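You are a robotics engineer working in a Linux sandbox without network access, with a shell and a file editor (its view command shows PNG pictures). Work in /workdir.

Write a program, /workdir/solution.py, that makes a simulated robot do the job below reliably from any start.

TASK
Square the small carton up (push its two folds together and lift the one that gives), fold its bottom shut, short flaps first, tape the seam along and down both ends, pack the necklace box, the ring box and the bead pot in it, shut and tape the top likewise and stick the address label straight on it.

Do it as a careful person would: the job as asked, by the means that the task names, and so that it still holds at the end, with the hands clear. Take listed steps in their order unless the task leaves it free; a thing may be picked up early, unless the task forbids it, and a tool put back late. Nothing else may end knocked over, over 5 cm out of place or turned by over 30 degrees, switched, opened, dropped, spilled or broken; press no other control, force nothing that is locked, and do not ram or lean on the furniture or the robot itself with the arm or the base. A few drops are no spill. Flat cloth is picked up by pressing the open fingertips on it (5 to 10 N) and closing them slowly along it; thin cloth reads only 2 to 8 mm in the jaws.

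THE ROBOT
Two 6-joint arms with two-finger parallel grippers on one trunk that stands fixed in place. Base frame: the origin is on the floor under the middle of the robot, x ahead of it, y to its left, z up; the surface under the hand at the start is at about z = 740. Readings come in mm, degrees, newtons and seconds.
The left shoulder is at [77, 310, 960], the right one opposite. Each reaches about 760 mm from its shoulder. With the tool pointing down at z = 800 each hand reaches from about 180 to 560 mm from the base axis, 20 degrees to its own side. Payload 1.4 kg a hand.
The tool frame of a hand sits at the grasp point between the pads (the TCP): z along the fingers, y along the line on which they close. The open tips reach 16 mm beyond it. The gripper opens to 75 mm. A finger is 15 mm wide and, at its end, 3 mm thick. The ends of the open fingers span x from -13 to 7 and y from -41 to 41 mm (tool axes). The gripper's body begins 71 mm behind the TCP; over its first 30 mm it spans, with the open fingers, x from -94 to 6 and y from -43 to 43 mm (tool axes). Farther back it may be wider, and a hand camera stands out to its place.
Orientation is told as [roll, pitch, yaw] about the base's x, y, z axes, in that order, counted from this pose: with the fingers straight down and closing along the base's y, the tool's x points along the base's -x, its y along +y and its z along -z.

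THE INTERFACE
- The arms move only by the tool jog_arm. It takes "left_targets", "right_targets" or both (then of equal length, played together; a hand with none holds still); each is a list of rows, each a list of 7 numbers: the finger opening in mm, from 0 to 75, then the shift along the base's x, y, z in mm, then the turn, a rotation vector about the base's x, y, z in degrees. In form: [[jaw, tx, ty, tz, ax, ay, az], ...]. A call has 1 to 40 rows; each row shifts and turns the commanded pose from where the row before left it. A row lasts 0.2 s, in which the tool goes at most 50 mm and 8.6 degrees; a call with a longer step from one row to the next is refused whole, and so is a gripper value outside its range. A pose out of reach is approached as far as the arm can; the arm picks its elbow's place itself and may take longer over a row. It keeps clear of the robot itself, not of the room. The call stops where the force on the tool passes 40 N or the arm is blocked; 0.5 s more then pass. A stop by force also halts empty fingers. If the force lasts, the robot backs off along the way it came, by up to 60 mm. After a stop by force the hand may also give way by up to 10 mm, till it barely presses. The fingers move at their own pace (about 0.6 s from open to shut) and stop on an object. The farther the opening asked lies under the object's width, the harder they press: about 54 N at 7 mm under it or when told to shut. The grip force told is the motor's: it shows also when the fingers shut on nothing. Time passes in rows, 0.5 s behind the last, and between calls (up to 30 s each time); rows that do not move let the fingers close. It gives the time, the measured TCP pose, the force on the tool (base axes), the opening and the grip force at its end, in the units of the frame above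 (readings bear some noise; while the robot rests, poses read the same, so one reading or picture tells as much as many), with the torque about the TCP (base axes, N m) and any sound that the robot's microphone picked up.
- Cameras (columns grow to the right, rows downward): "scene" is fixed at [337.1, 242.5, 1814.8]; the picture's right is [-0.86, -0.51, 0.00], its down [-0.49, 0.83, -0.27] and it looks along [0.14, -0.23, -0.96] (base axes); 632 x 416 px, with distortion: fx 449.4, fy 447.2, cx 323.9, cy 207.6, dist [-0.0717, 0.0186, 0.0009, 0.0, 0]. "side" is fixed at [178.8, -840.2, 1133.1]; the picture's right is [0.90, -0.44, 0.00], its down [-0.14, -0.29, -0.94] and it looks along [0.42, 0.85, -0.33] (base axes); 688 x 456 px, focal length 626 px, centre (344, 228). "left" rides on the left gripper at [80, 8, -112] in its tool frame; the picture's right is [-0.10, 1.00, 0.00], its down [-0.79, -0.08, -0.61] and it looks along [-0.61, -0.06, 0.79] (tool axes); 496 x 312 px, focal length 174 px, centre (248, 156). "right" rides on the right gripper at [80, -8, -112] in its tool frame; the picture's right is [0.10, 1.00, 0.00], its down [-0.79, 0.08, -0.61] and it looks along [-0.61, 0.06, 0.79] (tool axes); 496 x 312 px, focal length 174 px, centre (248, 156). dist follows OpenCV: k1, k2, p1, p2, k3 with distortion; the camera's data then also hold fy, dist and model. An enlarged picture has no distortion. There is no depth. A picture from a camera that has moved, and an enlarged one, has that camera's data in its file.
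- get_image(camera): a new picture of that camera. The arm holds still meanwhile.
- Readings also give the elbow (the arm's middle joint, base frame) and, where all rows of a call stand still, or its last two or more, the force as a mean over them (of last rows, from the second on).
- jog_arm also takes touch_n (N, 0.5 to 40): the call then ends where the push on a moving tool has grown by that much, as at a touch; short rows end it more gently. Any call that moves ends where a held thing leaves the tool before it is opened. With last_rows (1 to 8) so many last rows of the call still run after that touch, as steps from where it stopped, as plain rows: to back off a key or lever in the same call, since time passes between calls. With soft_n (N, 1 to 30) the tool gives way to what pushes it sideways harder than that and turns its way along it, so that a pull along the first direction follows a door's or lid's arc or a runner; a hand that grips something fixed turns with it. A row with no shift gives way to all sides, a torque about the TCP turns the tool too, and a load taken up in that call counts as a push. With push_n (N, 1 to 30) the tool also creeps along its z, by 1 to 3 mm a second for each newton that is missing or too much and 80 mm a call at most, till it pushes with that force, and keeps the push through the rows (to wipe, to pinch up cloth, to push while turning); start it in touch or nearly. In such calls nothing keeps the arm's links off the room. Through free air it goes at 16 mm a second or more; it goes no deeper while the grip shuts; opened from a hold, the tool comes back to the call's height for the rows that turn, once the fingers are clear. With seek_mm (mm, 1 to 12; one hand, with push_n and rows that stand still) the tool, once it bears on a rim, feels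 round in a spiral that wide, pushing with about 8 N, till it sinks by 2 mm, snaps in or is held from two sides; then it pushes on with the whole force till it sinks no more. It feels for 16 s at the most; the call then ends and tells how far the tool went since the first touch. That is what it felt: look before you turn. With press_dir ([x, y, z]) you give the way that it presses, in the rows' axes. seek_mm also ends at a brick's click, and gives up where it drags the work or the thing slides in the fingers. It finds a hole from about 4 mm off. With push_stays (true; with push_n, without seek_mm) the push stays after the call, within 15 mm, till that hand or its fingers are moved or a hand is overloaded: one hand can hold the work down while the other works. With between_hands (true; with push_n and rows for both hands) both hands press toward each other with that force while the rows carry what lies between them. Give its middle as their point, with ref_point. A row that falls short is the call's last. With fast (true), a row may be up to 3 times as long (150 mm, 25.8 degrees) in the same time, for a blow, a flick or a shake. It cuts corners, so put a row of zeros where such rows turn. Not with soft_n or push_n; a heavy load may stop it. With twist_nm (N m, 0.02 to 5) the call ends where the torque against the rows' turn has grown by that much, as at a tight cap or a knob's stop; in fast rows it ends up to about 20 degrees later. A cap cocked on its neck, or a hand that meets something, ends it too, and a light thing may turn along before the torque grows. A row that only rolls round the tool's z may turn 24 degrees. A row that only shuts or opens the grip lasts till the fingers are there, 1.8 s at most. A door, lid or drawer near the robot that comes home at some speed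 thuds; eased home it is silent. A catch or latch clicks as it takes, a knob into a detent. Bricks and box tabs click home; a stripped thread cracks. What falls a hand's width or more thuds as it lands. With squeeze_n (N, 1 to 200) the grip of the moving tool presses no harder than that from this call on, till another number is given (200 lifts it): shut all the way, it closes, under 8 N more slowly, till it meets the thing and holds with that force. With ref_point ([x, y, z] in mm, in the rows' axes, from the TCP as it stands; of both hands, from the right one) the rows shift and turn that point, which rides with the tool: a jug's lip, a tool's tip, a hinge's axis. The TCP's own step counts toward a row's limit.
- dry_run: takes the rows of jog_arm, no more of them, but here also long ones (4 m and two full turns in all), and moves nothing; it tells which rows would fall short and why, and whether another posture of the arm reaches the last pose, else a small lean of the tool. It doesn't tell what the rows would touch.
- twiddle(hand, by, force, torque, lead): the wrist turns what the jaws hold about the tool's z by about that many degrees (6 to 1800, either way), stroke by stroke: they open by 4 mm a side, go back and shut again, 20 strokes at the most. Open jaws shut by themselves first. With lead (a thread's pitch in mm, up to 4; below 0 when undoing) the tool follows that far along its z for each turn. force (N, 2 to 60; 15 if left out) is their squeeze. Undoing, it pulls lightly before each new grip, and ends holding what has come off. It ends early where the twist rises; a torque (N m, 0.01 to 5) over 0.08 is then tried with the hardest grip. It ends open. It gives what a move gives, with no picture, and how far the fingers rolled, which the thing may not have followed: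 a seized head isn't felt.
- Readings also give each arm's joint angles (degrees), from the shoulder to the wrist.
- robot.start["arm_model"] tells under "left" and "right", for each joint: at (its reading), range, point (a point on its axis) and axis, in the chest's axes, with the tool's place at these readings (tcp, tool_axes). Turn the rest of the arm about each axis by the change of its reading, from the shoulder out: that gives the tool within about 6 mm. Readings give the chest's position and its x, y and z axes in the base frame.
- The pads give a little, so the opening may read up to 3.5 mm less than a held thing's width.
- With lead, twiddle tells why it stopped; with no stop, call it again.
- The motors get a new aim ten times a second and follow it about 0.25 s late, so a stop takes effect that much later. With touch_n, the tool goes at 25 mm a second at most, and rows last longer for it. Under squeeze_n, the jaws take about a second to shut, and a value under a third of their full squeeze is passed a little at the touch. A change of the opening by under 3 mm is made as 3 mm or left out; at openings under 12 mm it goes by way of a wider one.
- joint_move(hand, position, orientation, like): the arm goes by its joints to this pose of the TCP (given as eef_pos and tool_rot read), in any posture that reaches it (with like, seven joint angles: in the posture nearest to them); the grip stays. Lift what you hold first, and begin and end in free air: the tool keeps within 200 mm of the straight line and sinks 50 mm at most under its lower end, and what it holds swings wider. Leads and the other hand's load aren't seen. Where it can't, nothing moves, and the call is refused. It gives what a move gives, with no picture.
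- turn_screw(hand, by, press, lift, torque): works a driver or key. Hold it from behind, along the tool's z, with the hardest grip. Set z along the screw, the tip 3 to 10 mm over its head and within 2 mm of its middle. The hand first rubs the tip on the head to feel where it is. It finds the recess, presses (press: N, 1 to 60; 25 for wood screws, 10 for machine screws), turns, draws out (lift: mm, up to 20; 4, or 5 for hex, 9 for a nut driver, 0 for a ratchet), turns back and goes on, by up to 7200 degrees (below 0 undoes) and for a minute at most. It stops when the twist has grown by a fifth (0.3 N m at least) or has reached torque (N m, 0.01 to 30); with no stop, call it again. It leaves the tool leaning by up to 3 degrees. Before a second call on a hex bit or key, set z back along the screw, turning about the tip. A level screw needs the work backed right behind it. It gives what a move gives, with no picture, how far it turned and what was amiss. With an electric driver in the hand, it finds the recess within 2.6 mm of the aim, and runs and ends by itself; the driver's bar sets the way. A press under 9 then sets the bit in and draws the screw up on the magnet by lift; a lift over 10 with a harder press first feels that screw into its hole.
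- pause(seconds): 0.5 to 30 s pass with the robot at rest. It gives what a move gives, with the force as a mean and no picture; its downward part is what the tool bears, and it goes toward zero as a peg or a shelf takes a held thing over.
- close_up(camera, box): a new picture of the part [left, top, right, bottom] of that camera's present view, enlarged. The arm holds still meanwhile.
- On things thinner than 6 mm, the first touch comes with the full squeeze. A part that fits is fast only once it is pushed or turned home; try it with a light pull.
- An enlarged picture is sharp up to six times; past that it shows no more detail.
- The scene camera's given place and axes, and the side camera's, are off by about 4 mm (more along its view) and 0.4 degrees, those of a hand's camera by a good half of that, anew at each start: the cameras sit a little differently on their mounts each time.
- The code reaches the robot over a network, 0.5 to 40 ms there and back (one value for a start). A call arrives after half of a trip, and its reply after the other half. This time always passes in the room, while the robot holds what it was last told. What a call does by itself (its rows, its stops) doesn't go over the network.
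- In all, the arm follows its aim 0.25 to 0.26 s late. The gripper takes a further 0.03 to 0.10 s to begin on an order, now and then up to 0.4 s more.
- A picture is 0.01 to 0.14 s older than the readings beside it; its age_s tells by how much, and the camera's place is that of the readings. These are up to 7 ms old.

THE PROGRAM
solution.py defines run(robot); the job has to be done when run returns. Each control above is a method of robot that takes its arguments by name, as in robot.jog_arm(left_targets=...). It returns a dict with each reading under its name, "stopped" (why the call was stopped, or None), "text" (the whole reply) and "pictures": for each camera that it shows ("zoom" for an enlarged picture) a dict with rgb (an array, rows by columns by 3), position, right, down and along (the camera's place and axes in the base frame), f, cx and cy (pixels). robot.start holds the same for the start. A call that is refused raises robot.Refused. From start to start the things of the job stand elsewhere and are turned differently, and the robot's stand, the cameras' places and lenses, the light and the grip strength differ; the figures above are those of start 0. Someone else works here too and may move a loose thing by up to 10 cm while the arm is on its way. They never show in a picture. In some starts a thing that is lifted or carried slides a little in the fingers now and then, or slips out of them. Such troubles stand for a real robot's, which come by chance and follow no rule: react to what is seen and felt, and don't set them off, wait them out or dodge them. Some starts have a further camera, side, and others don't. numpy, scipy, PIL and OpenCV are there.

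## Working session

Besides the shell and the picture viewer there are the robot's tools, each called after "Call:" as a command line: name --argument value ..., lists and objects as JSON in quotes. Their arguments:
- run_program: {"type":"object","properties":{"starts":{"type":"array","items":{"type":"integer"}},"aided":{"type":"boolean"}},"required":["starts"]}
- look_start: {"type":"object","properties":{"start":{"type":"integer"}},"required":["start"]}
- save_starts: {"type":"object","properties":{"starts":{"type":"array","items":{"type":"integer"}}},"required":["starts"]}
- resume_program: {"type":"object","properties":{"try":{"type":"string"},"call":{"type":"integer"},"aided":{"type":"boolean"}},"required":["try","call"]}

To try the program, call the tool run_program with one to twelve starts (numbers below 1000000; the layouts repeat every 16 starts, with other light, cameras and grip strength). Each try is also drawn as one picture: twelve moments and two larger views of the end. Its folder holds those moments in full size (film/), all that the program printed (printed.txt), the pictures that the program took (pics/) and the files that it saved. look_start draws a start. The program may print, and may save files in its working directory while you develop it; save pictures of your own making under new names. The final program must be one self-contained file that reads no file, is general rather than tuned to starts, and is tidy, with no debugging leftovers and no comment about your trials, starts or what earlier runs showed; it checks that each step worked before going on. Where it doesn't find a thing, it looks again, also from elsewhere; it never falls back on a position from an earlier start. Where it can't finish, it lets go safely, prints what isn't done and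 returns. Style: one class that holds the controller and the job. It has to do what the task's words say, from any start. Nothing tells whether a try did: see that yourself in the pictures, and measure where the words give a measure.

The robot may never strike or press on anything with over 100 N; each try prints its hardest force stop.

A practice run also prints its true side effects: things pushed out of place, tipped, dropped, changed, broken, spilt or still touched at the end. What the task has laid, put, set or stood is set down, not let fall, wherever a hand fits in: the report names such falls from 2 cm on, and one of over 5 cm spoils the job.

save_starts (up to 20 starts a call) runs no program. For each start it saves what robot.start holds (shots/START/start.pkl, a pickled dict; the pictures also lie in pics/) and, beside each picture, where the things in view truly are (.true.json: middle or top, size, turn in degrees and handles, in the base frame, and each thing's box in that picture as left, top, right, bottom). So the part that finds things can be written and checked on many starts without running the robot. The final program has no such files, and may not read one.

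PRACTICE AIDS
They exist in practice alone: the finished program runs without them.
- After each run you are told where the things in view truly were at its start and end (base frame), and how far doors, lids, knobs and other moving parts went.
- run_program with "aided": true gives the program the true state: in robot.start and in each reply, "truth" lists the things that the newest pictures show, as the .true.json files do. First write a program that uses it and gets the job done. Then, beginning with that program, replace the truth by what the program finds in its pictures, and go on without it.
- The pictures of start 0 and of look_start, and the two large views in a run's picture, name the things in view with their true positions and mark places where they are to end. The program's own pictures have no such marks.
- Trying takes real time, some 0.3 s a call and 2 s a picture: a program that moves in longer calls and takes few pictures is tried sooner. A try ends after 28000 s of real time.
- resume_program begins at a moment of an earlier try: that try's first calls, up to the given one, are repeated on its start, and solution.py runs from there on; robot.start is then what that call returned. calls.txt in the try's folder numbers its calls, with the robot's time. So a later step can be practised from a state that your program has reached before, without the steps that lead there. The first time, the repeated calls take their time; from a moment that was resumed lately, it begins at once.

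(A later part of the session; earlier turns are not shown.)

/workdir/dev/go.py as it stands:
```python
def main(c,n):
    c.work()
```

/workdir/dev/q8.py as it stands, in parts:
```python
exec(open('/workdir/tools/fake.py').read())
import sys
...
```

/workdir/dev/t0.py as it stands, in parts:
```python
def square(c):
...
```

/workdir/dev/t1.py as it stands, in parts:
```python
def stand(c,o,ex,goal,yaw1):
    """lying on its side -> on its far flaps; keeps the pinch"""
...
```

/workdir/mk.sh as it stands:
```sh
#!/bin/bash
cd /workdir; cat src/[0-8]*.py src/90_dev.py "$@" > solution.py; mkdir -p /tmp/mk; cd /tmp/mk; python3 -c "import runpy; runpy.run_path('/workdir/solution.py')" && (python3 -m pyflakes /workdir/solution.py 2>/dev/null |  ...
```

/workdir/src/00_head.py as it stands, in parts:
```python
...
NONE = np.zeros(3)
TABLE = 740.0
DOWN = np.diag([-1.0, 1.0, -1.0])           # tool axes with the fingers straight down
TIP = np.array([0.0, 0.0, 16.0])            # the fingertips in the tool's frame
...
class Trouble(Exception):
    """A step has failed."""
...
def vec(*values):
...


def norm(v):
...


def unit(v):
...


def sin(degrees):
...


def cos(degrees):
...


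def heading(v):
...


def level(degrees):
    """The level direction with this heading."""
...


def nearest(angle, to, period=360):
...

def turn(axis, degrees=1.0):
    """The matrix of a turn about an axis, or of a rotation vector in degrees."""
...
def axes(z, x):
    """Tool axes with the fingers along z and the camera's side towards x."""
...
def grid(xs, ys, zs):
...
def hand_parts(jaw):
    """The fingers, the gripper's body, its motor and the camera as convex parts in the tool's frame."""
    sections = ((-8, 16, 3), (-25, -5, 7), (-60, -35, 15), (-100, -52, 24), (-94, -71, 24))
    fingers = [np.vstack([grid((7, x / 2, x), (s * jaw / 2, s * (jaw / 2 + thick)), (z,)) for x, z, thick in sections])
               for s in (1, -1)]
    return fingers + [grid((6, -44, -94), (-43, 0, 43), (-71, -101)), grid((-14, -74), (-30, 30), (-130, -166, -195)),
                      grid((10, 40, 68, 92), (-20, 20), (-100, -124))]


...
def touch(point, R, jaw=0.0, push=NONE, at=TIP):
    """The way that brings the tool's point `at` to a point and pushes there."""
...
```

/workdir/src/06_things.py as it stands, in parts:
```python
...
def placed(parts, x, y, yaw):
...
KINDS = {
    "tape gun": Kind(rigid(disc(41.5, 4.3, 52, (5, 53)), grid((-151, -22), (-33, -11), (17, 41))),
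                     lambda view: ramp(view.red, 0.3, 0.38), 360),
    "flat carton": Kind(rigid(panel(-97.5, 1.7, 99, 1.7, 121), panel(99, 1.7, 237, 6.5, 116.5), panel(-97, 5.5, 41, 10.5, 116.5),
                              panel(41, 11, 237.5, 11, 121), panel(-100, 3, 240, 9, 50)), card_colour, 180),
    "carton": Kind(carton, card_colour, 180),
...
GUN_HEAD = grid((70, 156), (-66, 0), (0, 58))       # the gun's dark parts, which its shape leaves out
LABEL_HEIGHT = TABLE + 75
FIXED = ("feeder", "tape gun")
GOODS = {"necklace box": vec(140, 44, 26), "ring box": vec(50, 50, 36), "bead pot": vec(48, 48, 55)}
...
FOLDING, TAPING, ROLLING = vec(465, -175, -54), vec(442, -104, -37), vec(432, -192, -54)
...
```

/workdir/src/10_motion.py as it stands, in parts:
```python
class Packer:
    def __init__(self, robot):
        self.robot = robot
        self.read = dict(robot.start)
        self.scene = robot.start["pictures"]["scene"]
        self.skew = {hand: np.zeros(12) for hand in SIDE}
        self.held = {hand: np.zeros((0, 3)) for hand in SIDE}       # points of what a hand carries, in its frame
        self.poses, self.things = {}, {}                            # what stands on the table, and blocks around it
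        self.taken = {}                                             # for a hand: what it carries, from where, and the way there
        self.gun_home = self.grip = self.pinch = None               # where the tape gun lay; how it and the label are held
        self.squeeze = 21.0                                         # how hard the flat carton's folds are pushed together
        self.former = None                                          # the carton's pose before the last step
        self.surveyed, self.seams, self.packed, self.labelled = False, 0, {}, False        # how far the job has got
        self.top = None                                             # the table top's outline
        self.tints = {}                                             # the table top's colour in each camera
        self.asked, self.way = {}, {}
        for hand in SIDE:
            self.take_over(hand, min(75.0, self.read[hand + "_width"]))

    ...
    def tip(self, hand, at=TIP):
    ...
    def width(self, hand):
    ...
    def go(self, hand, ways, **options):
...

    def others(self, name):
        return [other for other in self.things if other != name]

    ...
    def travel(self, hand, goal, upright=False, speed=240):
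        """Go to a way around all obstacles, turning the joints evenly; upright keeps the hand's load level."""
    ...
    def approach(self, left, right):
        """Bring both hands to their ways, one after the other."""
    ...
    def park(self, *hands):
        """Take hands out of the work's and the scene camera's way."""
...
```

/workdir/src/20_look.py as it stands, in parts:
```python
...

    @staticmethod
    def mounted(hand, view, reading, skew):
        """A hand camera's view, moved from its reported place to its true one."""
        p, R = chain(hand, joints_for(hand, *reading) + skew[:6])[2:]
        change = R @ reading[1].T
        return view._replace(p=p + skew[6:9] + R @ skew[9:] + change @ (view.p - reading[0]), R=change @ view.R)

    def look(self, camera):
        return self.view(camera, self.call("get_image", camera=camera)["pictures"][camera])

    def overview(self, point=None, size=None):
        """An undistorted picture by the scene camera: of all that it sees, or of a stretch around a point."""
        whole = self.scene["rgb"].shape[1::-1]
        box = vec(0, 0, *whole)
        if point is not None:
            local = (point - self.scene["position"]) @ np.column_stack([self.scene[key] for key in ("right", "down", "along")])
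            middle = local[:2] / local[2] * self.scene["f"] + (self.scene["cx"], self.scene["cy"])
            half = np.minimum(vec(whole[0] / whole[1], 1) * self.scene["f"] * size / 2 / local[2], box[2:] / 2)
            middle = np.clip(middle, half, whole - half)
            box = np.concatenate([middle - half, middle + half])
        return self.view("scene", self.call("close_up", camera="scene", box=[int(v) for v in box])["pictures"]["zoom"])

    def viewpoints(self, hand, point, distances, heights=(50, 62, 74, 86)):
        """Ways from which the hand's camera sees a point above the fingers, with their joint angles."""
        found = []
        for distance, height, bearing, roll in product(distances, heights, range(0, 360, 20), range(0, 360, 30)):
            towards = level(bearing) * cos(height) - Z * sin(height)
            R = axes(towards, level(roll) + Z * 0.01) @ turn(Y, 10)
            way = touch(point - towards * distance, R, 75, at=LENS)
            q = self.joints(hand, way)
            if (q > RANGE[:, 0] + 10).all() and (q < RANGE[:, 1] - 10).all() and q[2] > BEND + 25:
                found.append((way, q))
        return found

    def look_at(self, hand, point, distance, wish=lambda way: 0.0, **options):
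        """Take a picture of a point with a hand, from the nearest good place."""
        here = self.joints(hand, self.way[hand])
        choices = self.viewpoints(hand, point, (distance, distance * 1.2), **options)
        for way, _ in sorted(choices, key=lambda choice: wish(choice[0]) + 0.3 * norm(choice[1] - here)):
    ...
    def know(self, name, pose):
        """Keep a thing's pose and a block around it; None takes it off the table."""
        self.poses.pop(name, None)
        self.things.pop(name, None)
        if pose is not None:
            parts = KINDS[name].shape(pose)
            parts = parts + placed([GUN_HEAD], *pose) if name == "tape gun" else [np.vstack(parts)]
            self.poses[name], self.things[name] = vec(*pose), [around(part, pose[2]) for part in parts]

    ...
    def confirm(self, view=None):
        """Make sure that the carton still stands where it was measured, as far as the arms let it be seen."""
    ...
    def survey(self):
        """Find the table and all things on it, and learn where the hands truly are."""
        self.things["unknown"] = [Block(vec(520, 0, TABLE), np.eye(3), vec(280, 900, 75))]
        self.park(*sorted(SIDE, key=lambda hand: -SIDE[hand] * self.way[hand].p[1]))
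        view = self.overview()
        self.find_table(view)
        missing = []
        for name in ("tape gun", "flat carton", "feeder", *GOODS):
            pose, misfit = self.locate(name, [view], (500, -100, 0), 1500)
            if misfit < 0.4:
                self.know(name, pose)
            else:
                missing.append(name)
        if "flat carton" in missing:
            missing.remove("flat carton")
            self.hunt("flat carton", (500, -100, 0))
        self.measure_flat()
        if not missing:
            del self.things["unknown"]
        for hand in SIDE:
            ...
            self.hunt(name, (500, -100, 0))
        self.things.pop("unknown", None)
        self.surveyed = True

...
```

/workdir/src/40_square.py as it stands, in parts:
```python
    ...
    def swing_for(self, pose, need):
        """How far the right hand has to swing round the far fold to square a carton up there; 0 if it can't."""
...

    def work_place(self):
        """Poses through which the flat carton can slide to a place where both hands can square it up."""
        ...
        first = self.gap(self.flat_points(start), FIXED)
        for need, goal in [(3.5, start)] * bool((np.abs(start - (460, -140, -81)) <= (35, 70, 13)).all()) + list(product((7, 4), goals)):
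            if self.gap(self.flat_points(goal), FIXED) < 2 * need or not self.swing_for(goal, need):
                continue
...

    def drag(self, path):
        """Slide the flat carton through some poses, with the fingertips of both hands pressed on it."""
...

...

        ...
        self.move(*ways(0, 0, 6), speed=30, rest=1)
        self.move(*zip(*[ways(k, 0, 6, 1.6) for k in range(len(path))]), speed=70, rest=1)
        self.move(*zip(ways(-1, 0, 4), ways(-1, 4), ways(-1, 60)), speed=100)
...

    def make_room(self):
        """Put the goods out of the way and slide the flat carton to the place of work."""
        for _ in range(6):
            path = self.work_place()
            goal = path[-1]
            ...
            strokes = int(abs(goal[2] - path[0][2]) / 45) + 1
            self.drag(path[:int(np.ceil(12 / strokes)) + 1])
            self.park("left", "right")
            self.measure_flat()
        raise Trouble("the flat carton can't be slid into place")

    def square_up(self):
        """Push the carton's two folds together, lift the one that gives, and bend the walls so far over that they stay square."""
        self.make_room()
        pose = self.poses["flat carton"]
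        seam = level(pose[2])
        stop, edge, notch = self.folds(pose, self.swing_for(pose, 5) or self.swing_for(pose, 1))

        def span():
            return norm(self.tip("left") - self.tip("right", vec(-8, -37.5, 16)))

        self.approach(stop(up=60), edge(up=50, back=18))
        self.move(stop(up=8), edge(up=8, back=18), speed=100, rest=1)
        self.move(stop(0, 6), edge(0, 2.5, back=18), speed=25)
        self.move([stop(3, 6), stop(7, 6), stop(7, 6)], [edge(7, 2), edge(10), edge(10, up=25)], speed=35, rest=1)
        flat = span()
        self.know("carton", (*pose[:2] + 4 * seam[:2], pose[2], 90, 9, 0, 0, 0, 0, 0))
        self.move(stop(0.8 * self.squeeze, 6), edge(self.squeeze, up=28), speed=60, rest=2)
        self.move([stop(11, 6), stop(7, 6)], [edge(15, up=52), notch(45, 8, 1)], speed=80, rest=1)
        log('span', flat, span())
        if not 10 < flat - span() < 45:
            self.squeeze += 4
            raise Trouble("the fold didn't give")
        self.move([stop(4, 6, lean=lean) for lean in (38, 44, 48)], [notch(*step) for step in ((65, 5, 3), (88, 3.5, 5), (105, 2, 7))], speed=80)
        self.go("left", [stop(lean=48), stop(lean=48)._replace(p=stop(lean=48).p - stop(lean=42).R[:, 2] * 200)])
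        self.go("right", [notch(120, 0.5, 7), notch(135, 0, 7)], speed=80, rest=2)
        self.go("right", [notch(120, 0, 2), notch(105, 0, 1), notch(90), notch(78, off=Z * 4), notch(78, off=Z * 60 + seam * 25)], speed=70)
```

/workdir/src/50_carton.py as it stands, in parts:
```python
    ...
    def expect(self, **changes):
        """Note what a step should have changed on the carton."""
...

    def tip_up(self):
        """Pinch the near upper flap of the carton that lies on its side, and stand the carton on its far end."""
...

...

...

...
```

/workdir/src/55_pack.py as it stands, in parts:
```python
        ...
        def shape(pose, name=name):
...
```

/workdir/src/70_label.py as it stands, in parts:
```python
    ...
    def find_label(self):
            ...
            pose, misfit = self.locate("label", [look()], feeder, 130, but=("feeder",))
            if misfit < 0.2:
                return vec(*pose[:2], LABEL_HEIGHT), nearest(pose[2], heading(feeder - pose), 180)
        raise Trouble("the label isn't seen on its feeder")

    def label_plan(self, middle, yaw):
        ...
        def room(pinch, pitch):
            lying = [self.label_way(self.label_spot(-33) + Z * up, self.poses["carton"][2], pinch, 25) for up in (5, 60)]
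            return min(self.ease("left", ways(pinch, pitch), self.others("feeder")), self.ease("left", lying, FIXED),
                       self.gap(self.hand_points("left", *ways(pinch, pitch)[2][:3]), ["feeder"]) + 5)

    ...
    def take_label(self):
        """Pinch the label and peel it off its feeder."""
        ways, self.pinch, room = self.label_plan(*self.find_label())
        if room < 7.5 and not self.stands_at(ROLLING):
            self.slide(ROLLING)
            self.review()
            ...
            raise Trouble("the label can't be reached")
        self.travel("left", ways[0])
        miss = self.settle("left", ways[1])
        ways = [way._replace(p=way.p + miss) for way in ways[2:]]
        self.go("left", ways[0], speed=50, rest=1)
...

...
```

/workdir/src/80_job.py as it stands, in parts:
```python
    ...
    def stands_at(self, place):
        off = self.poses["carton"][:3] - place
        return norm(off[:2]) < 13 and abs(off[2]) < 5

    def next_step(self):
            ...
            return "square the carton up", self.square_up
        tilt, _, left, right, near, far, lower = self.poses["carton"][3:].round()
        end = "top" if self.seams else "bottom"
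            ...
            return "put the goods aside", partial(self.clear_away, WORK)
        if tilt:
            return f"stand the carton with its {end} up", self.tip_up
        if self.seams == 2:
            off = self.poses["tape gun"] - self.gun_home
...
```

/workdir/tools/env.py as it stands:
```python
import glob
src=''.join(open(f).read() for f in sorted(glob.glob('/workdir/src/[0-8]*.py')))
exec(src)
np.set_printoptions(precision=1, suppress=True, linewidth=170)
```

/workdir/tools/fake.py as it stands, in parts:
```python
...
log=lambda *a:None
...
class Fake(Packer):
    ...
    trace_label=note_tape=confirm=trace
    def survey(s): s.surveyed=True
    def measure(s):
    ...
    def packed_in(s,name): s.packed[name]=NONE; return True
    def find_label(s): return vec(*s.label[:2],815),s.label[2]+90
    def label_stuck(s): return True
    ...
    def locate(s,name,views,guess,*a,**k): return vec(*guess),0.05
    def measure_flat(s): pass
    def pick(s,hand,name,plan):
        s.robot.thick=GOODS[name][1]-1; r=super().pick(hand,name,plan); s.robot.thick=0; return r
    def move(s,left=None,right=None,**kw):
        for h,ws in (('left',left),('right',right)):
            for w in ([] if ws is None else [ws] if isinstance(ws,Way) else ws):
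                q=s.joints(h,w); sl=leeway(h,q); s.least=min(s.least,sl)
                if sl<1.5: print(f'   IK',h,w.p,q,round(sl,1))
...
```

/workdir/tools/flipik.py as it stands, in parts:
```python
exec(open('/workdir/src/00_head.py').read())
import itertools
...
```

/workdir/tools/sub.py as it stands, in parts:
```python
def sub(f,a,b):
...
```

Call:
resume_program --try "098_start35" --call 217 --aided true

```text
start 35: the program ran to its end; ended at 588 s after 33 calls; force stops 0; side effects: none; picture: runs/100_start35/film.png
truly, at the start (base frame, mm): small carton middle [449.0, -176.0, 742.0], turned 13.0 degrees; necklace box middle [453.0, 86.0, 753.0], turned -86.0 degrees; small carton inside top [459.0, -220.0, 813.0], turned 13.0 degrees; ring box middle [375.0, 43.0, 758.0], turned -52.0 degrees; bead pot middle [376.0, 126.0, 767.0], turned 144.0 degrees; address label middle [629.0, 96.0, 815.0], turned -112.0 degrees; small carton left top flap middle [401.0, -103.0, 748.0], turned to 0.0 degrees (shut 90.0, open 0.0); small carton left wall middle [420.0, -183.0, 748.0], turned to 2.0 degrees (shut 90.0, open 0.0); small carton front top flap middle [429.0, -92.0, 742.0], turned to 0.0 degrees (shut 90.0, open 0.0); small carton left bottom flap middle [438.0, -263.0, 748.0], turned to 0.0 degrees (shut 90.0, open 0.0); small carton front bottom flap middle [468.0, -260.0, 742.0], turned to 0.0 degrees (shut 90.0, open 0.0); small carton back top flap middle [566.0, -61.0, 751.0], turned to 0.0 degrees (shut 90.0, open 0.0); label feeder middle [664.0, 82.0, 777.0], turned -112.0 degrees; small carton back wall middle [585.0, -145.0, 751.0], turned to 178.0 degrees (shut 90.0, open 0.0); small carton back bottom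 flap middle [605.0, -229.0, 751.0], turned to 0.0 degrees (shut 90.0, open 0.0); small carton right bottom flap middle [633.0, -218.0, 744.0], turned to -0.0 degrees (shut 90.0, open 0.0)
truly, at the end (base frame, mm): small carton middle [456.0, -147.0, 742.0], turned -76.0 degrees; necklace box middle [475.0, 151.0, 753.0], turned -42.0 degrees; small carton inside top [413.0, -158.0, 813.0], turned -76.0 degrees; ring box middle [355.0, 215.0, 758.0], turned -10.0 degrees; bead pot middle [376.0, 126.0, 767.0], turned 144.0 degrees; address label middle [629.0, 96.0, 815.0], turned -112.0 degrees; small carton back wall middle [462.0, -170.0, 884.0], turned to 99.5 degrees (shut 90.0, open 0.0); small carton back bottom flap middle [378.0, -191.0, 883.0], turned to 0.5 degrees (shut 90.0, open 0.0); small carton right wall middle [484.0, -257.0, 812.0], turned to 80.5 degrees (shut 90.0, open 0.0); small carton right bottom flap middle [404.0, -277.0, 812.0], turned to -0.1 degrees (shut 90.0, open 0.0); small carton back top flap middle [545.0, -149.0, 884.0], turned to 0.0 degrees (shut 90.0, open 0.0); small carton right top flap middle [564.0, -237.0, 812.0], turned to -0.0 degrees (shut 90.0, open 0.0); small carton left wall middle [434.0, -60.0, 813.0], turned to 80.5 degrees (shut 90.0, open 0.0); small carton left bottom flap middle [354.0, -80.0, 813.0], turned to 0.4 degrees (shut 90.0, open 0.0); small carton left top flap middle [514.0, -40.0, 813.0], turned to 0.3 degrees (shut 90.0, open 0.0); small carton front bottom flap middle [372.0, -168.0, 742.0], turned to 0.1 degrees (shut 90.0, open 0.0)
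truly, parts that move: small carton left top flap turns from 90 (shut) to 0 (open) degrees: 0 at the start, 0 to 0.3 on the way, 0.3 at the end; small carton left wall turns from 90 (shut) to 0 (open) degrees: 2 at the start, 2 to 135 on the way, 80.5 at the end; small carton front top flap turns from 90 (shut) to 0 (open) degrees: 0 at the start, 0 to 0 on the way, 0 at the end; small carton left bottom flap turns from 90 (shut) to 0 (open) degrees: 0 at the start, 0 to 0.4 on the way, 0.4 at the end; small carton front bottom flap turns from 90 (shut) to 0 (open) degrees: 0 at the start, 0 to 0.1 on the way, 0.1 at the end; small carton back top flap turns from 90 (shut) to 0 (open) degrees: 0 at the start, 0 to 0 on the way, 0 at the end; small carton back wall turns from 90 (shut) to 0 (open) degrees: 178 at the start, 45 to 178 on the way, 99.5 at the end; small carton back bottom flap turns from 90 (shut) to 0 (open) degrees: 0 at the start, 0 to 0.5 on the way, 0.5 at the end
```

Call:
resume_program --try "098_start32" --call 39 --aided true

```text
start 32: the program ran to its end; ended at 204 s after 61 calls; force stops 0; side effects: none; picture: runs/101_start32/film.png
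truly, at the start (base frame, mm): small carton middle [552.0, -164.0, 742.0], turned -96.0 degrees; necklace box middle [378.0, 56.0, 753.0], turned 81.0 degrees; small carton inside top [508.0, -159.0, 813.0], turned -96.0 degrees; ring box middle [292.0, 49.0, 758.0], turned 53.0 degrees; bead pot middle [315.0, 266.0, 767.0], turned 86.0 degrees; address label middle [554.0, 98.0, 815.0], turned -69.0 degrees; small carton front bottom flap middle [466.0, -155.0, 742.0], turned to 0.0 degrees (shut 90.0, open 0.0); small carton back bottom flap middle [451.0, -294.0, 751.0], turned to 0.0 degrees (shut 90.0, open 0.0); label feeder middle [589.0, 111.0, 777.0], turned -69.0 degrees; small carton left bottom flap middle [473.0, -125.0, 748.0], turned to 0.0 degrees (shut 90.0, open 0.0); small carton right bottom flap middle [452.0, -324.0, 744.0], turned to -0.0 degrees (shut 90.0, open 0.0); small carton back wall middle [537.0, -303.0, 751.0], turned to 178.0 degrees (shut 90.0, open 0.0); small carton left wall middle [555.0, -134.0, 748.0], turned to 2.0 degrees (shut 90.0, open 0.0); small carton left top flap middle [637.0, -143.0, 748.0], turned to 0.0 degrees (shut 90.0, open 0.0); red tape gun middle [449.0, -513.0, 769.0], turned 5.0 degrees; small carton front top flap middle [638.0, -174.0, 742.0], turned to 0.0 degrees (shut 90.0, open 0.0)
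truly, at the end (base frame, mm): small carton middle [465.0, -70.0, 742.0], turned -90.0 degrees; necklace box middle [394.0, 183.0, 753.0], turned 82.0 degrees; small carton inside top [421.0, -70.0, 813.0], turned -90.0 degrees; ring box middle [297.0, 107.0, 758.0], turned 8.0 degrees; bead pot middle [315.0, 266.0, 767.0], turned 86.0 degrees; address label middle [566.0, 158.0, 816.0], turned -116.0 degrees; label feeder middle [589.0, 112.0, 777.0], turned -69.0 degrees; small carton back wall middle [465.0, -210.0, 751.0], turned to 178.0 degrees (shut 90.0, open 0.0); small carton right bottom flap middle [383.0, -240.0, 744.0], turned to -0.0 degrees (shut 90.0, open 0.0); small carton back bottom flap middle [379.0, -210.0, 751.0], turned to 0.0 degrees (shut 90.0, open 0.0); small carton left wall middle [465.0, -40.0, 748.0], turned to 2.0 degrees (shut 90.0, open 0.0); small carton left bottom flap middle [383.0, -40.0, 748.0], turned to 0.3 degrees (shut 90.0, open 0.0); small carton back top flap middle [552.0, -210.0, 750.0], turned to 0.5 degrees (shut 90.0, open 0.0); small carton left top flap middle [548.0, -40.0, 748.0], turned to 0.0 degrees (shut 90.0, open 0.0); small carton front bottom flap middle [379.0, -70.0, 742.0], turned to 0.0 degrees (shut 90.0, open 0.0); small carton front top flap middle [552.0, -70.0, 742.0], turned to 0.0 degrees (shut 90.0, open 0.0)
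truly, parts that move: small carton front bottom flap turns from 90 (shut) to 0 (open) degrees: 0 at the start, 0 to 0 on the way, 0 at the end; small carton back bottom flap turns from 90 (shut) to 0 (open) degrees: 0 at the start, 0 to 0 on the way, 0 at the end; small carton left bottom flap turns from 90 (shut) to 0 (open) degrees: 0 at the start, 0 to 0.4 on the way, 0.3 at the end; small carton right bottom flap turns from 90 (shut) to 0 (open) degrees: -0 at the start, -0 to -0 on the way, -0 at the end; small carton back wall turns from 90 (shut) to 0 (open) degrees: 178 at the start, 178 to 178 on the way, 178 at the end; small carton left wall turns from 90 (shut) to 0 (open) degrees: 2 at the start, 2 to 2 on the way, 2 at the end; small carton left top flap turns from 90 (shut) to 0 (open) degrees: 0 at the start, 0 to 0 on the way, 0 at the end; small carton front top flap turns from 90 (shut) to 0 (open) degrees: 0 at the start, 0 to 0 on the way, 0 at the end
```

```bash
cd /workdir; for r in runs/100_* runs/101_*; do cut -c1-200 $r/log.txt; done; python3 tools/mont.py view/a.png 4 0.5 $(ls runs/100_*/pics/*zoom.png | tail -8) $(ls runs/101_*/pics/*zoom.png | tail -8)
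```

```text
STEP #217 526s square the carton up
confirm 0
confirm 0
#233 wall 2.0 bot 0 0 0 0 top 0 0 0 0 [425.6 -42.8 752.7] [ 485.6 -365.1  765.5] [(4, 3), (2, 2)]
#235 wall 2.0 bot 0 0 0 0 top 0 0 0 0 [421.4 -38.1 740.2] [ 482.3 -366.7  755.4] [(33, 9), (9, 6)]
#237 wall 2.0 bot 0 0 0 0 top 0 0 0 0 [419.5 -42.  742.1] [ 475.4 -338.3  774.5] [(16, 10), (56, 8)]
#239 wall 10.4 bot 0 0 0 0 top 0 0 0 0 [419.8 -44.3 743.6] [ 473.7 -333.1  778.6] [(63, 19), (115, 19)]
#241 wall 39.2 bot 0 0 0 0 top 0 0 0 0 [419.8 -41.6 742. ] [ 478.  -307.9  839.7] [(16, 11), (47, 7)]
span 336.28 320.41
#243 wall 105.2 bot 0 0 0 0 top 0 0 0 0 [420.5 -40.7 741. ] [ 448.6 -178.6  874.7] [(21, 11), (27, 6)]
#245 wall 104.2 bot 0 0 0 0 top 0 0 0 0 [399.4  88.2 883.7] [ 448.5 -178.5  874. ] [(7, 2), (26, 7)]
#247 wall 135.0 bot 0 0 0 0 top 0 0 0 0 [399.4  88.5 883.5] [ 437.2 -134.7  837.3] [(7, 1), (28, 11)]
#249 wall 80.5 bot 0 0 0 0 top 0 0 0 0 [399.6  88.5 883.7] [ 467.2 -265.6  930.8] [(7, 1), (5, 1)]
{'name': 'address label', 'centre': [629.0, 96.0, 815.0], 'size': [60.0, 90.0, 0.0], 'yaw': -112.0, 'tilt': 0, 'foot_top_z': [814.0, 816.0], 'n': 250}
END cpu 3.2
STEP #39 95s square the carton up
confirm 0
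confirm 0
#83 wall 2.0 bot 0 0 0 0 top 0 0 0 0 [461.8 -39.4 760.6] [ 479.7 -364.6  765.9] [(13, 3), (2, 1)]
#85 wall 2.0 bot 0 0 0 0 top 0 0 0 0 [464.5 -37.2 751.4] [ 476.1 -364.2  758.1] [(49, 11), (12, 5)]
#87 wall 2.0 bot 0 0 0 0 top 0 0 0 0 [456.9 -53.4 749.5] [ 442.7 -294.4  776.2] [(20, 3), (11, 1)]
#89 wall 2.0 bot 0 0 0 0 top 0 0 0 0 [453.7 -94.5 764.1] [ 406.4 -234.9  802.1] [(3, 1), (2, 1)]
#91 wall 2.0 bot 0 0 0 0 top 0 0 0 0 [453.8 -68.9 750.6] [ 449.7 -265.5  838.5] [(26, 1), (2, 1)]
span 270.35 238.26
#93 wall 2.0 bot 0 0 0 0 top 0 0 0 0 [454.1 -51.6 748.6] [ 438.8 -181.3  851.5] [(35, 4), (3, 1)]
#95 wall 2.0 bot 0 0 0 0 top 0 0 0 0 [442.4  96.1 885.4] [ 438.7 -181.3  851.6] [(5, 2), (3, 1)]
#97 wall 2.0 bot 0 0 0 0 top 0 0 0 0 [442.4  96.  885.1] [ 434.3 -142.6  810. ] [(5, 2), (2, 1)]
#99 wall 2.0 bot 0 0 0 0 top 0 0 0 0 [442.6  96.  885.3] [ 469.6 -263.1  931.7] [(5, 1), (4, 2)]
{'name': 'address label', 'centre': [566.0, 158.0, 816.0], 'size': [60.0, 90.0, 0.0], 'yaw': -116.0, 'tilt': 2, 'foot_top_z': [814.0, 817.0], 'n': 100}
END cpu 6.25
```

```bash
cd /workdir && python3 - <<'E'
import sys; sys.path.insert(0,'tools')
from sub import sub
sub('00_head.py',"grid((6, -44, -94), (-43, 0, 43), (-71, -101))","grid(range(-94, 7, 20), (-43, -14, 14, 43), (-71, -101))")
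f='06_things.py'
sub(f,"""LABEL_HEIGHT = TABLE + 75
FIXED = ("feeder", "tape gun")""","""LABEL_ROOM = grid((-48, 48), (-33, 33), (45, 80))   # what the hands have to keep out of at the label on its feeder
LABEL_HEIGHT = TABLE + 75
FIXED = ("feeder", "label", "tape gun")""")
f='20_look.py'
sub(f,"""            parts = KINDS[name].shape(pose)
            parts = parts + placed([GUN_HEAD], *pose) if""","""            parts = placed([LABEL_ROOM], *pose) if name == "label" else KINDS[name].shape(pose)
            parts = parts + placed([GUN_HEAD], *pose) if""")
sub(f,"""        self.things.pop("unknown", None)
""","""        self.find_label()
        self.things.pop("unknown", None)
""")
f='70_label.py'
sub(f,"""            if misfit < 0.2:
                return vec(*pose[:2], LABEL_HEIGHT), nearest(pose[2], heading(feeder - pose), 180)
""","""            if misfit < 0.2:
                self.know("label", pose)
                return vec(*pose[:2], LABEL_HEIGHT), nearest(pose[2], heading(feeder - pose), 180)
""")
sub(f,"""            return min(self.ease("left", ways(pinch, pitch), self.others("feeder")), self.ease("left", lying, FIXED),""",
"""            return min(self.ease("left", ways(pinch, pitch), self.others("feeder", "label")), self.ease("left", lying, FIXED),""")
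sub(f,"""        self.travel("left", ways[0])
        miss =""","""        self.travel("left", ways[0])
        self.know("label", None)
        miss =""")
sub('10_motion.py',"""    def others(self, name):
        return [other for other in self.things if other != name]""","""    def others(self, *names):
        return [other for other in self.things if other not in names]""")
sub('10_motion.py',"""        self.squeeze = 21.0                                         # how hard the flat carton's folds are pushed together
""","")
f='40_square.py'
s=open('src/'+f).read()
a=s.index("    @staticmethod\n    def folds"); b=s.index("    def work_place")
s=s[:a]+'''    @staticmethod
    def folds(pose, swings, slope=35.5):
        """The ways of squaring up: fingertips at the near fold, one at the far fold, and that fold between two of them.

        The tips slope so that, with one corner on the table, another one meets the fold between its two walls."""
        seam, Q = level(pose[2]), turn(Z, pose[2] + 90)
        R = Q @ turn(Z, -swings[1]) @ turn(X, slope) @ DOWN @ turn(Z, -58)
        heel, upper = vec(7, -40.5, 16), vec(7, 37.5, 16)
        near, aside = vec(*pose[:2], TABLE) - seam * 112 - Q[:, 0] * 16, Q[:, 0] * (Q[:, 0] @ R @ (NIB - upper) - 20)

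        def stop(along=0.0, down=0.0, up=0.0, lean=35, back=0.0):
            tool = Q @ turn(Z, swings[0]) @ turn(X, -lean) @ DOWN
            return touch(near + Z * (up + 3.5) - seam * back, tool, 0, seam * along - Z * down, vec(0, -3, 16))

        def edge(force=0.0, down=0.0, up=0.0, back=0.0):
            span = aside + seam * np.sqrt(341 ** 2 - up ** 2) + Z * (up + R[2] @ (NIB - heel))
            return touch(near + span + seam * back, R, 75, -unit(span) * force - Z * down, NIB)

        def notch(angle, along=0.0, down=0.0, off=NONE):
            span = aside + seam * (204 + 140 * cos(angle) + 12 * max(0, -cos(angle) / sin(angle)))
            way = touch(near + span + off + Z * (7 + 140 * sin(angle) - R[2] @ (upper - NIB)), R, 75, -unit(span) * along, NIB)
            return way._replace(force=way.force - Z * down, torque=way.torque + touch(NONE, R, 75, -Z * down, upper).torque)

        return stop, edge, notch

    def swings(self, pose, need):
        """How far each hand has to swing round its fold to square a carton up there; None if one of them can't."""
        def ease(hand, swing):
            stop, edge, notch = self.folds(pose, (swing, swing))
            ways = {"left": [stop(), stop(up=60), *(stop(lean=48, up=up, back=0.65 * up) for up in (0, 25, 50))],
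                    "right": [edge(back=24), edge(up=50, back=24), notch(65), notch(135)]}
            return self.ease(hand, ways[hand], FIXED)

        found = [next((swing for swing in options if ease(hand, swing) > need), None)
                 for hand, options in (("left", (0, 10, 20)), ("right", range(16, 49, 8)))]
        return None if None in found else found

'''+s[b:]
a=s.index("    def square_up")
s=s[:a]+'''    def square_up(self):
        """Push the carton's two folds together, harder and harder, and lift the one that gives."""
        self.make_room()
        pose = self.poses["flat carton"]
        stop, edge, notch = self.folds(pose, self.swings(pose, 6) or self.swings(pose, 2))

        def span():
            return norm(self.tip("left") - self.tip("right", NIB))

        self.approach(stop(up=60), edge(up=50, back=24))
        self.move(stop(up=8), edge(up=8, back=24), speed=100, rest=1)
        self.move(stop(0, 6), edge(0, 2.5, back=24), speed=25)
        self.move([stop(3, 6), stop(7, 6), stop(7, 6)], [edge(7, 2), edge(10), edge(10, up=25)], speed=35, rest=1)
        flat = span(); log('flat', flat)
        if abs(flat - 337) > 10:
            raise Trouble("the folds weren't caught")
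        self.know("carton", (*pose[:2] - 2 * level(pose[2])[:2], pose[2], 90, 9, 0, 0, 0, 0, 0))
        for force in (23, 28, 33):
            self.move(stop(0.8 * force, 6), edge(force, up=28), speed=60, rest=2)
            self.move([stop(11, 6), stop(7, 6)], [edge(15, up=52), notch(45, 8, 1)], speed=80, rest=1); log('span', force, span())
            if flat - span() > 9:
                break
        if not 9 < flat - span() < 45:
            raise Trouble("the fold didn't give")
        self.bend_over(stop, notch, level(pose[2]))

    def reopen(self):
        """Square up a carton that has sunk back part of the way."""
        x, y, yaw, _, skewed = self.poses["carton"][:5]
        seam = level(yaw)
        pose = vec(x, y, yaw) - (72 * sin(skewed) + 4) * seam
        stop, _, notch = self.folds(pose, self.swings(pose, 2) or (0, 24))
        self.approach(stop(up=60), notch(90 - skewed, off=Z * 4 + seam * 45))
        self.move([stop(up=8), stop(0, 6)], [notch(90 - skewed, off=seam * gap) for gap in (30, 15)], speed=60, rest=1)
        self.move([stop(3, 6), stop(7, 6)], [notch(90 - skewed, 3), notch(max(90 - skewed, 45), 8, 1)], speed=50, rest=1)
        self.expect(x=pose[0], y=pose[1], skewed=9)
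        self.bend_over(stop, notch, seam)

    def bend_over(self, stop, notch, seam):
        """Bend the walls so far past upright that they spring back to about square."""
        self.move([stop(4, 6, lean=lean) for lean in (38, 44, 48)], [notch(*step) for step in ((65, 5, 3), (88, 3.5, 5), (105, 2, 7))], speed=80)
        self.go("left", [stop(lean=48), stop(lean=48, up=160, back=104)])
        self.go("right", [notch(120, 0.5, 7), notch(135, 0, 7)], speed=80, rest=2)
        self.go("right", [notch(120, 0, 2), notch(105, 0, 1), notch(90), notch(78, off=Z * 4), notch(78, off=Z * 60 + seam * 25)], speed=70)

'''
open('src/'+f,'w').write(s)
sub(f,"not self.swing_for(goal, need)","not self.swings(goal, need)")
sub(f,"product((7, 4), goals)","product((8, 6, 4), goals)")
sub(f,"def drag(self, path):","def drag(self, path, pull):")
sub(f,"ways(k, 0, 6, 1.6)","ways(k, 0, 6, pull)")
sub(f,"""        for _ in range(6):
            path = self.work_place()""","""        for attempt in range(6):
            path = self.work_place()""")
sub(f,"self.drag(path[:int(np.ceil(12 / strokes)) + 1])","self.drag(path[:int(np.ceil(12 / strokes)) + 1], 2.4 + 0.4 * attempt)")
sub(f,"""            self.park("left", "right")
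            self.measure_flat()
""","""            self.park("left", "right")
            self.measure_flat(); log('dragged', path[0], goal, self.poses["flat carton"])
""")
sub('00_head.py',"LENS = ","NIB = np.array([-8.0, -37.5, 16.0])         # the corner of an open finger that catches the flat carton's fold\nLENS = ")
f='50_carton.py'
s=open('src/'+f).read()
a=s.index("    def tip_up"); b=s.index("    def rim")
s=s[:a]+'''    def stand(self):
        """Pinch a long flap and stand the carton at its place; one that lies on its side is tipped on to its far end."""
        x, y, yaw, tilt, skewed = self.poses["carton"][:5]
        goal, lower = FOLDING, 90 * bool(self.seams)
        skews = (skewed, 0) if self.seams else (-skewed if tilt else skewed, -18)        # a standing carton springs back further

        def pinch(slant, share=0.0, jaw=0.0, back=0.0, up=0.0):
            angle, skew = 90 - tilt * (1 - share), np.interp(share, (0, 1), skews)
            *place, course = vec(x, y, yaw) + (goal - (x, y, yaw)) * share
            seam, across = level(course), level(course + 90)
            middle = vec(*place, TABLE + up + 73 * cos(angle) + (52 + 70 * cos(lower)) * sin(angle))
            flap = -across * (102 + back) + Z * (72 * cos(skew) + 0.1 * back) - seam * (30 + 72 * sin(skew))
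            R = turn(-seam, angle + slant * (1 - share)) @ axes(cos(60) * across + sin(60) * seam, across)
            return touch(middle + turn(-seam, angle) @ flap, R, jaw, at=vec(0, 0, 12))

        slants = range(15, 37, 3) if tilt else (0, -8, 8)
        pinch = partial(pinch, max(slants, key=lambda slant: min(self.ease("left", [pinch(slant), pinch(slant, back=50)]), 7)))
        self.travel("left", pinch(0, 50, 50))
        self.confirm()
        self.go("left", pinch(0, 50), speed=100, rest=1)
        self.go("left", pinch(0), rest=4)
        if self.width("left") < 1:
            raise Trouble("the flap wasn't caught")
        self.go("left", [pinch(share, up=np.interp(share, (0, 0.2, 1), (10, 25, 20))) for share in np.linspace(0, 1, 7)], speed=120)
        self.go("left", pinch(1)._replace(force=-2 * Z), speed=30, rest=2)
        self.expect(x=goal[0], y=goal[1], yaw=goal[2], tilt=0, skewed=skews[1], left=0, right=0, near=0, far=0, lower=lower)
        self.go("left", pinch(1, 50), rest=2)
        self.go("left", pinch(1, 50, 70))

'''+s[b:]
open('src/'+f,'w').write(s)
f='80_job.py'
sub(f,"""        return norm(off[:2]) < 13 and abs(off[2]) < 5""","""        return norm(off[:2]) < (20 if place is FOLDING else 13) and abs(off[2]) < (8 if place is FOLDING else 5)""")
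sub(f,"tilt, _, left,","tilt, skewed, left,")
sub(f,"""        if tilt:
            return f"stand the carton with its {end} up", self.tip_up
""","""        if tilt and skewed > 28:
            return "square the carton up", self.reopen
        if tilt or not (self.seams or max(left, right) > 45 or self.stands_at(FOLDING)):
            return f"stand the carton with its {end} up", self.stand
""")
E
sed -i 's/def find_label(s): return vec(\*s.label\[:2\],815),s.label\[2\]+90/def find_label(s): s.know("label",(*s.label[:2],s.label[2]+90)); return vec(*s.label[:2],815),s.label[2]+90/; s/def survey(s): s.surveyed=True/def survey(s): s.find_label(); s.surveyed=True/' tools/fake.py
cat > dev/q9.py <<'E'
exec(open('/workdir/tools/fake.py').read())
for n in range(16):
    try: c=Fake(n)
    except Exception as e: print(n,repr(e)); continue
    c.survey(); t=time.time()
    try: p=c.work_place(); print(n,p[0],'->',p[-1],[c.swings(p[-1],k) for k in (8,6,4)],round(time.time()-t,1), 'ok nearby',np.mean([c.swings(p[-1]+d,3.5) is not None for d in grid((-7,7),(-7,7),(-3,3))]))
    except Trouble as e: print(n,e)
E
python3 dev/q9.py; cat dev/q8.py
```

```text
0 [ 552. -164.  -96.] -> [ 460. -140.  -84.] [[20, 16], [20, 16], [20, 16]] 0.1 ok nearby 0.625
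1 [ 483. -184.  -76.] -> [ 460. -140.  -84.] [[0, 16], [0, 16], [0, 16]] 0.1 ok nearby 1.0
2 [ 438. -122.  -90.] -> [ 438. -122.  -90.] [[0, 16], [0, 16], [0, 16]] 0.0 ok nearby 1.0
3 [ 449. -176.   13.] -> [ 460. -140.  -84.] [[0, 16], [0, 16], [0, 16]] 0.0 ok nearby 1.0
4 [ 475. -249.    0.] -> [ 460. -140.  -84.] [[0, 40], [0, 32], [0, 16]] 0.1 ok nearby 1.0
5 [419. -54. -90.] -> [ 460. -140.  -84.] [[0, 16], [0, 16], [0, 16]] 0.0 ok nearby 1.0
6 [381. -57. -58.] -> [ 460. -140.  -84.] [[0, 16], [0, 16], [0, 16]] 0.0 ok nearby 1.0
7 [447. -38.   1.] -> [ 460. -140.  -84.] [[0, 16], [0, 16], [0, 16]] 0.0 ok nearby 1.0
8 [ 475. -180.  -90.] -> [ 475. -180.  -90.] [[20, 40], [20, 32], [20, 16]] 0.1 ok nearby 0.75
9 [ 432. -261.  -61.] -> [ 460. -150.  -84.] [[10, 16], [10, 16], [10, 16]] 0.1 ok nearby 1.0
10 [ 475. -180.  -90.] -> [ 475. -180.  -90.] [[20, 40], [20, 32], [20, 16]] 0.1 ok nearby 0.75
11 [ 419. -271.  -63.] -> [ 440. -170.  -84.] [[20, 16], [20, 16], [10, 16]] 0.1 ok nearby 0.75
12 [ 436.  -63. -106.] -> [ 460. -140.  -84.] [[0, 16], [0, 16], [0, 16]] 0.0 ok nearby 1.0
13 [ 435. -177.  -27.] -> [ 460. -140.  -84.] [[0, 16], [0, 16], [0, 16]] 0.0 ok nearby 1.0
14 [ 424. -192.  -79.] -> [ 440. -170.  -80.] [[20, 32], [20, 32], [20, 24]] 0.6 ok nearby 0.75
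15 [413. -93. -92.] -> [ 450. -130.  -84.] [[0, 48], [0, 48], [0, 48]] 0.2 ok nearby 0.625
exec(open('/workdir/tools/fake.py').read())
import sys
for n in map(int,sys.argv[1:]):
    t=time.time(); c=Fake(n); print('== layout',n); c.work(); print(len(c.steps),c.robot.n,round(c.least,1),round(time.time()-t))
```

```bash
cd /workdir && (python3 dev/q8.py 14 > /tmp/a 2>&1 & python3 dev/q8.py 0 > /tmp/b 2>&1; wait; cat /tmp/a /tmp/b | cut -c1-160 | tail -30); ./mk.sh dev/go.py
```

```text
== layout 14
trouble: the folds weren't caught
trouble: the folds weren't caught
trouble: the folds weren't caught
trouble: the folds weren't caught
Not done: square the carton up, and all that follows it.
6 77 5.9 8
== layout 0
trouble: the folds weren't caught
trouble: the folds weren't caught
trouble: the folds weren't caught
trouble: the folds weren't caught
Not done: square the carton up, and all that follows it.
6 77 8.1 9
built
```

```bash
cd /workdir && python3 - <<'E'
s=open('tools/fake.py').read()
s=s.replace("    def measure_flat(s): pass\n","""    def measure_flat(s): pass
    def tip(s,h,at=TIP):
        p=super().tip(h,at)
        if at is NIB:
            l=s.tip('left'); return l+unit(p-l)*(337 if p[2]<800 else 320)
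        return p
""")
open('tools/fake.py','w').write(s)
E
(python3 dev/q8.py 14 > /tmp/a 2>&1 & python3 dev/q8.py 0 > /tmp/b 2>&1; wait; cat /tmp/a /tmp/b | cut -c1-160 | tail -30)
```

```text
== layout 14
The carton is packed, taped and labelled.
19 370 2.7 100
== layout 0
The carton is packed, taped and labelled.
19 382 2.7 88
```

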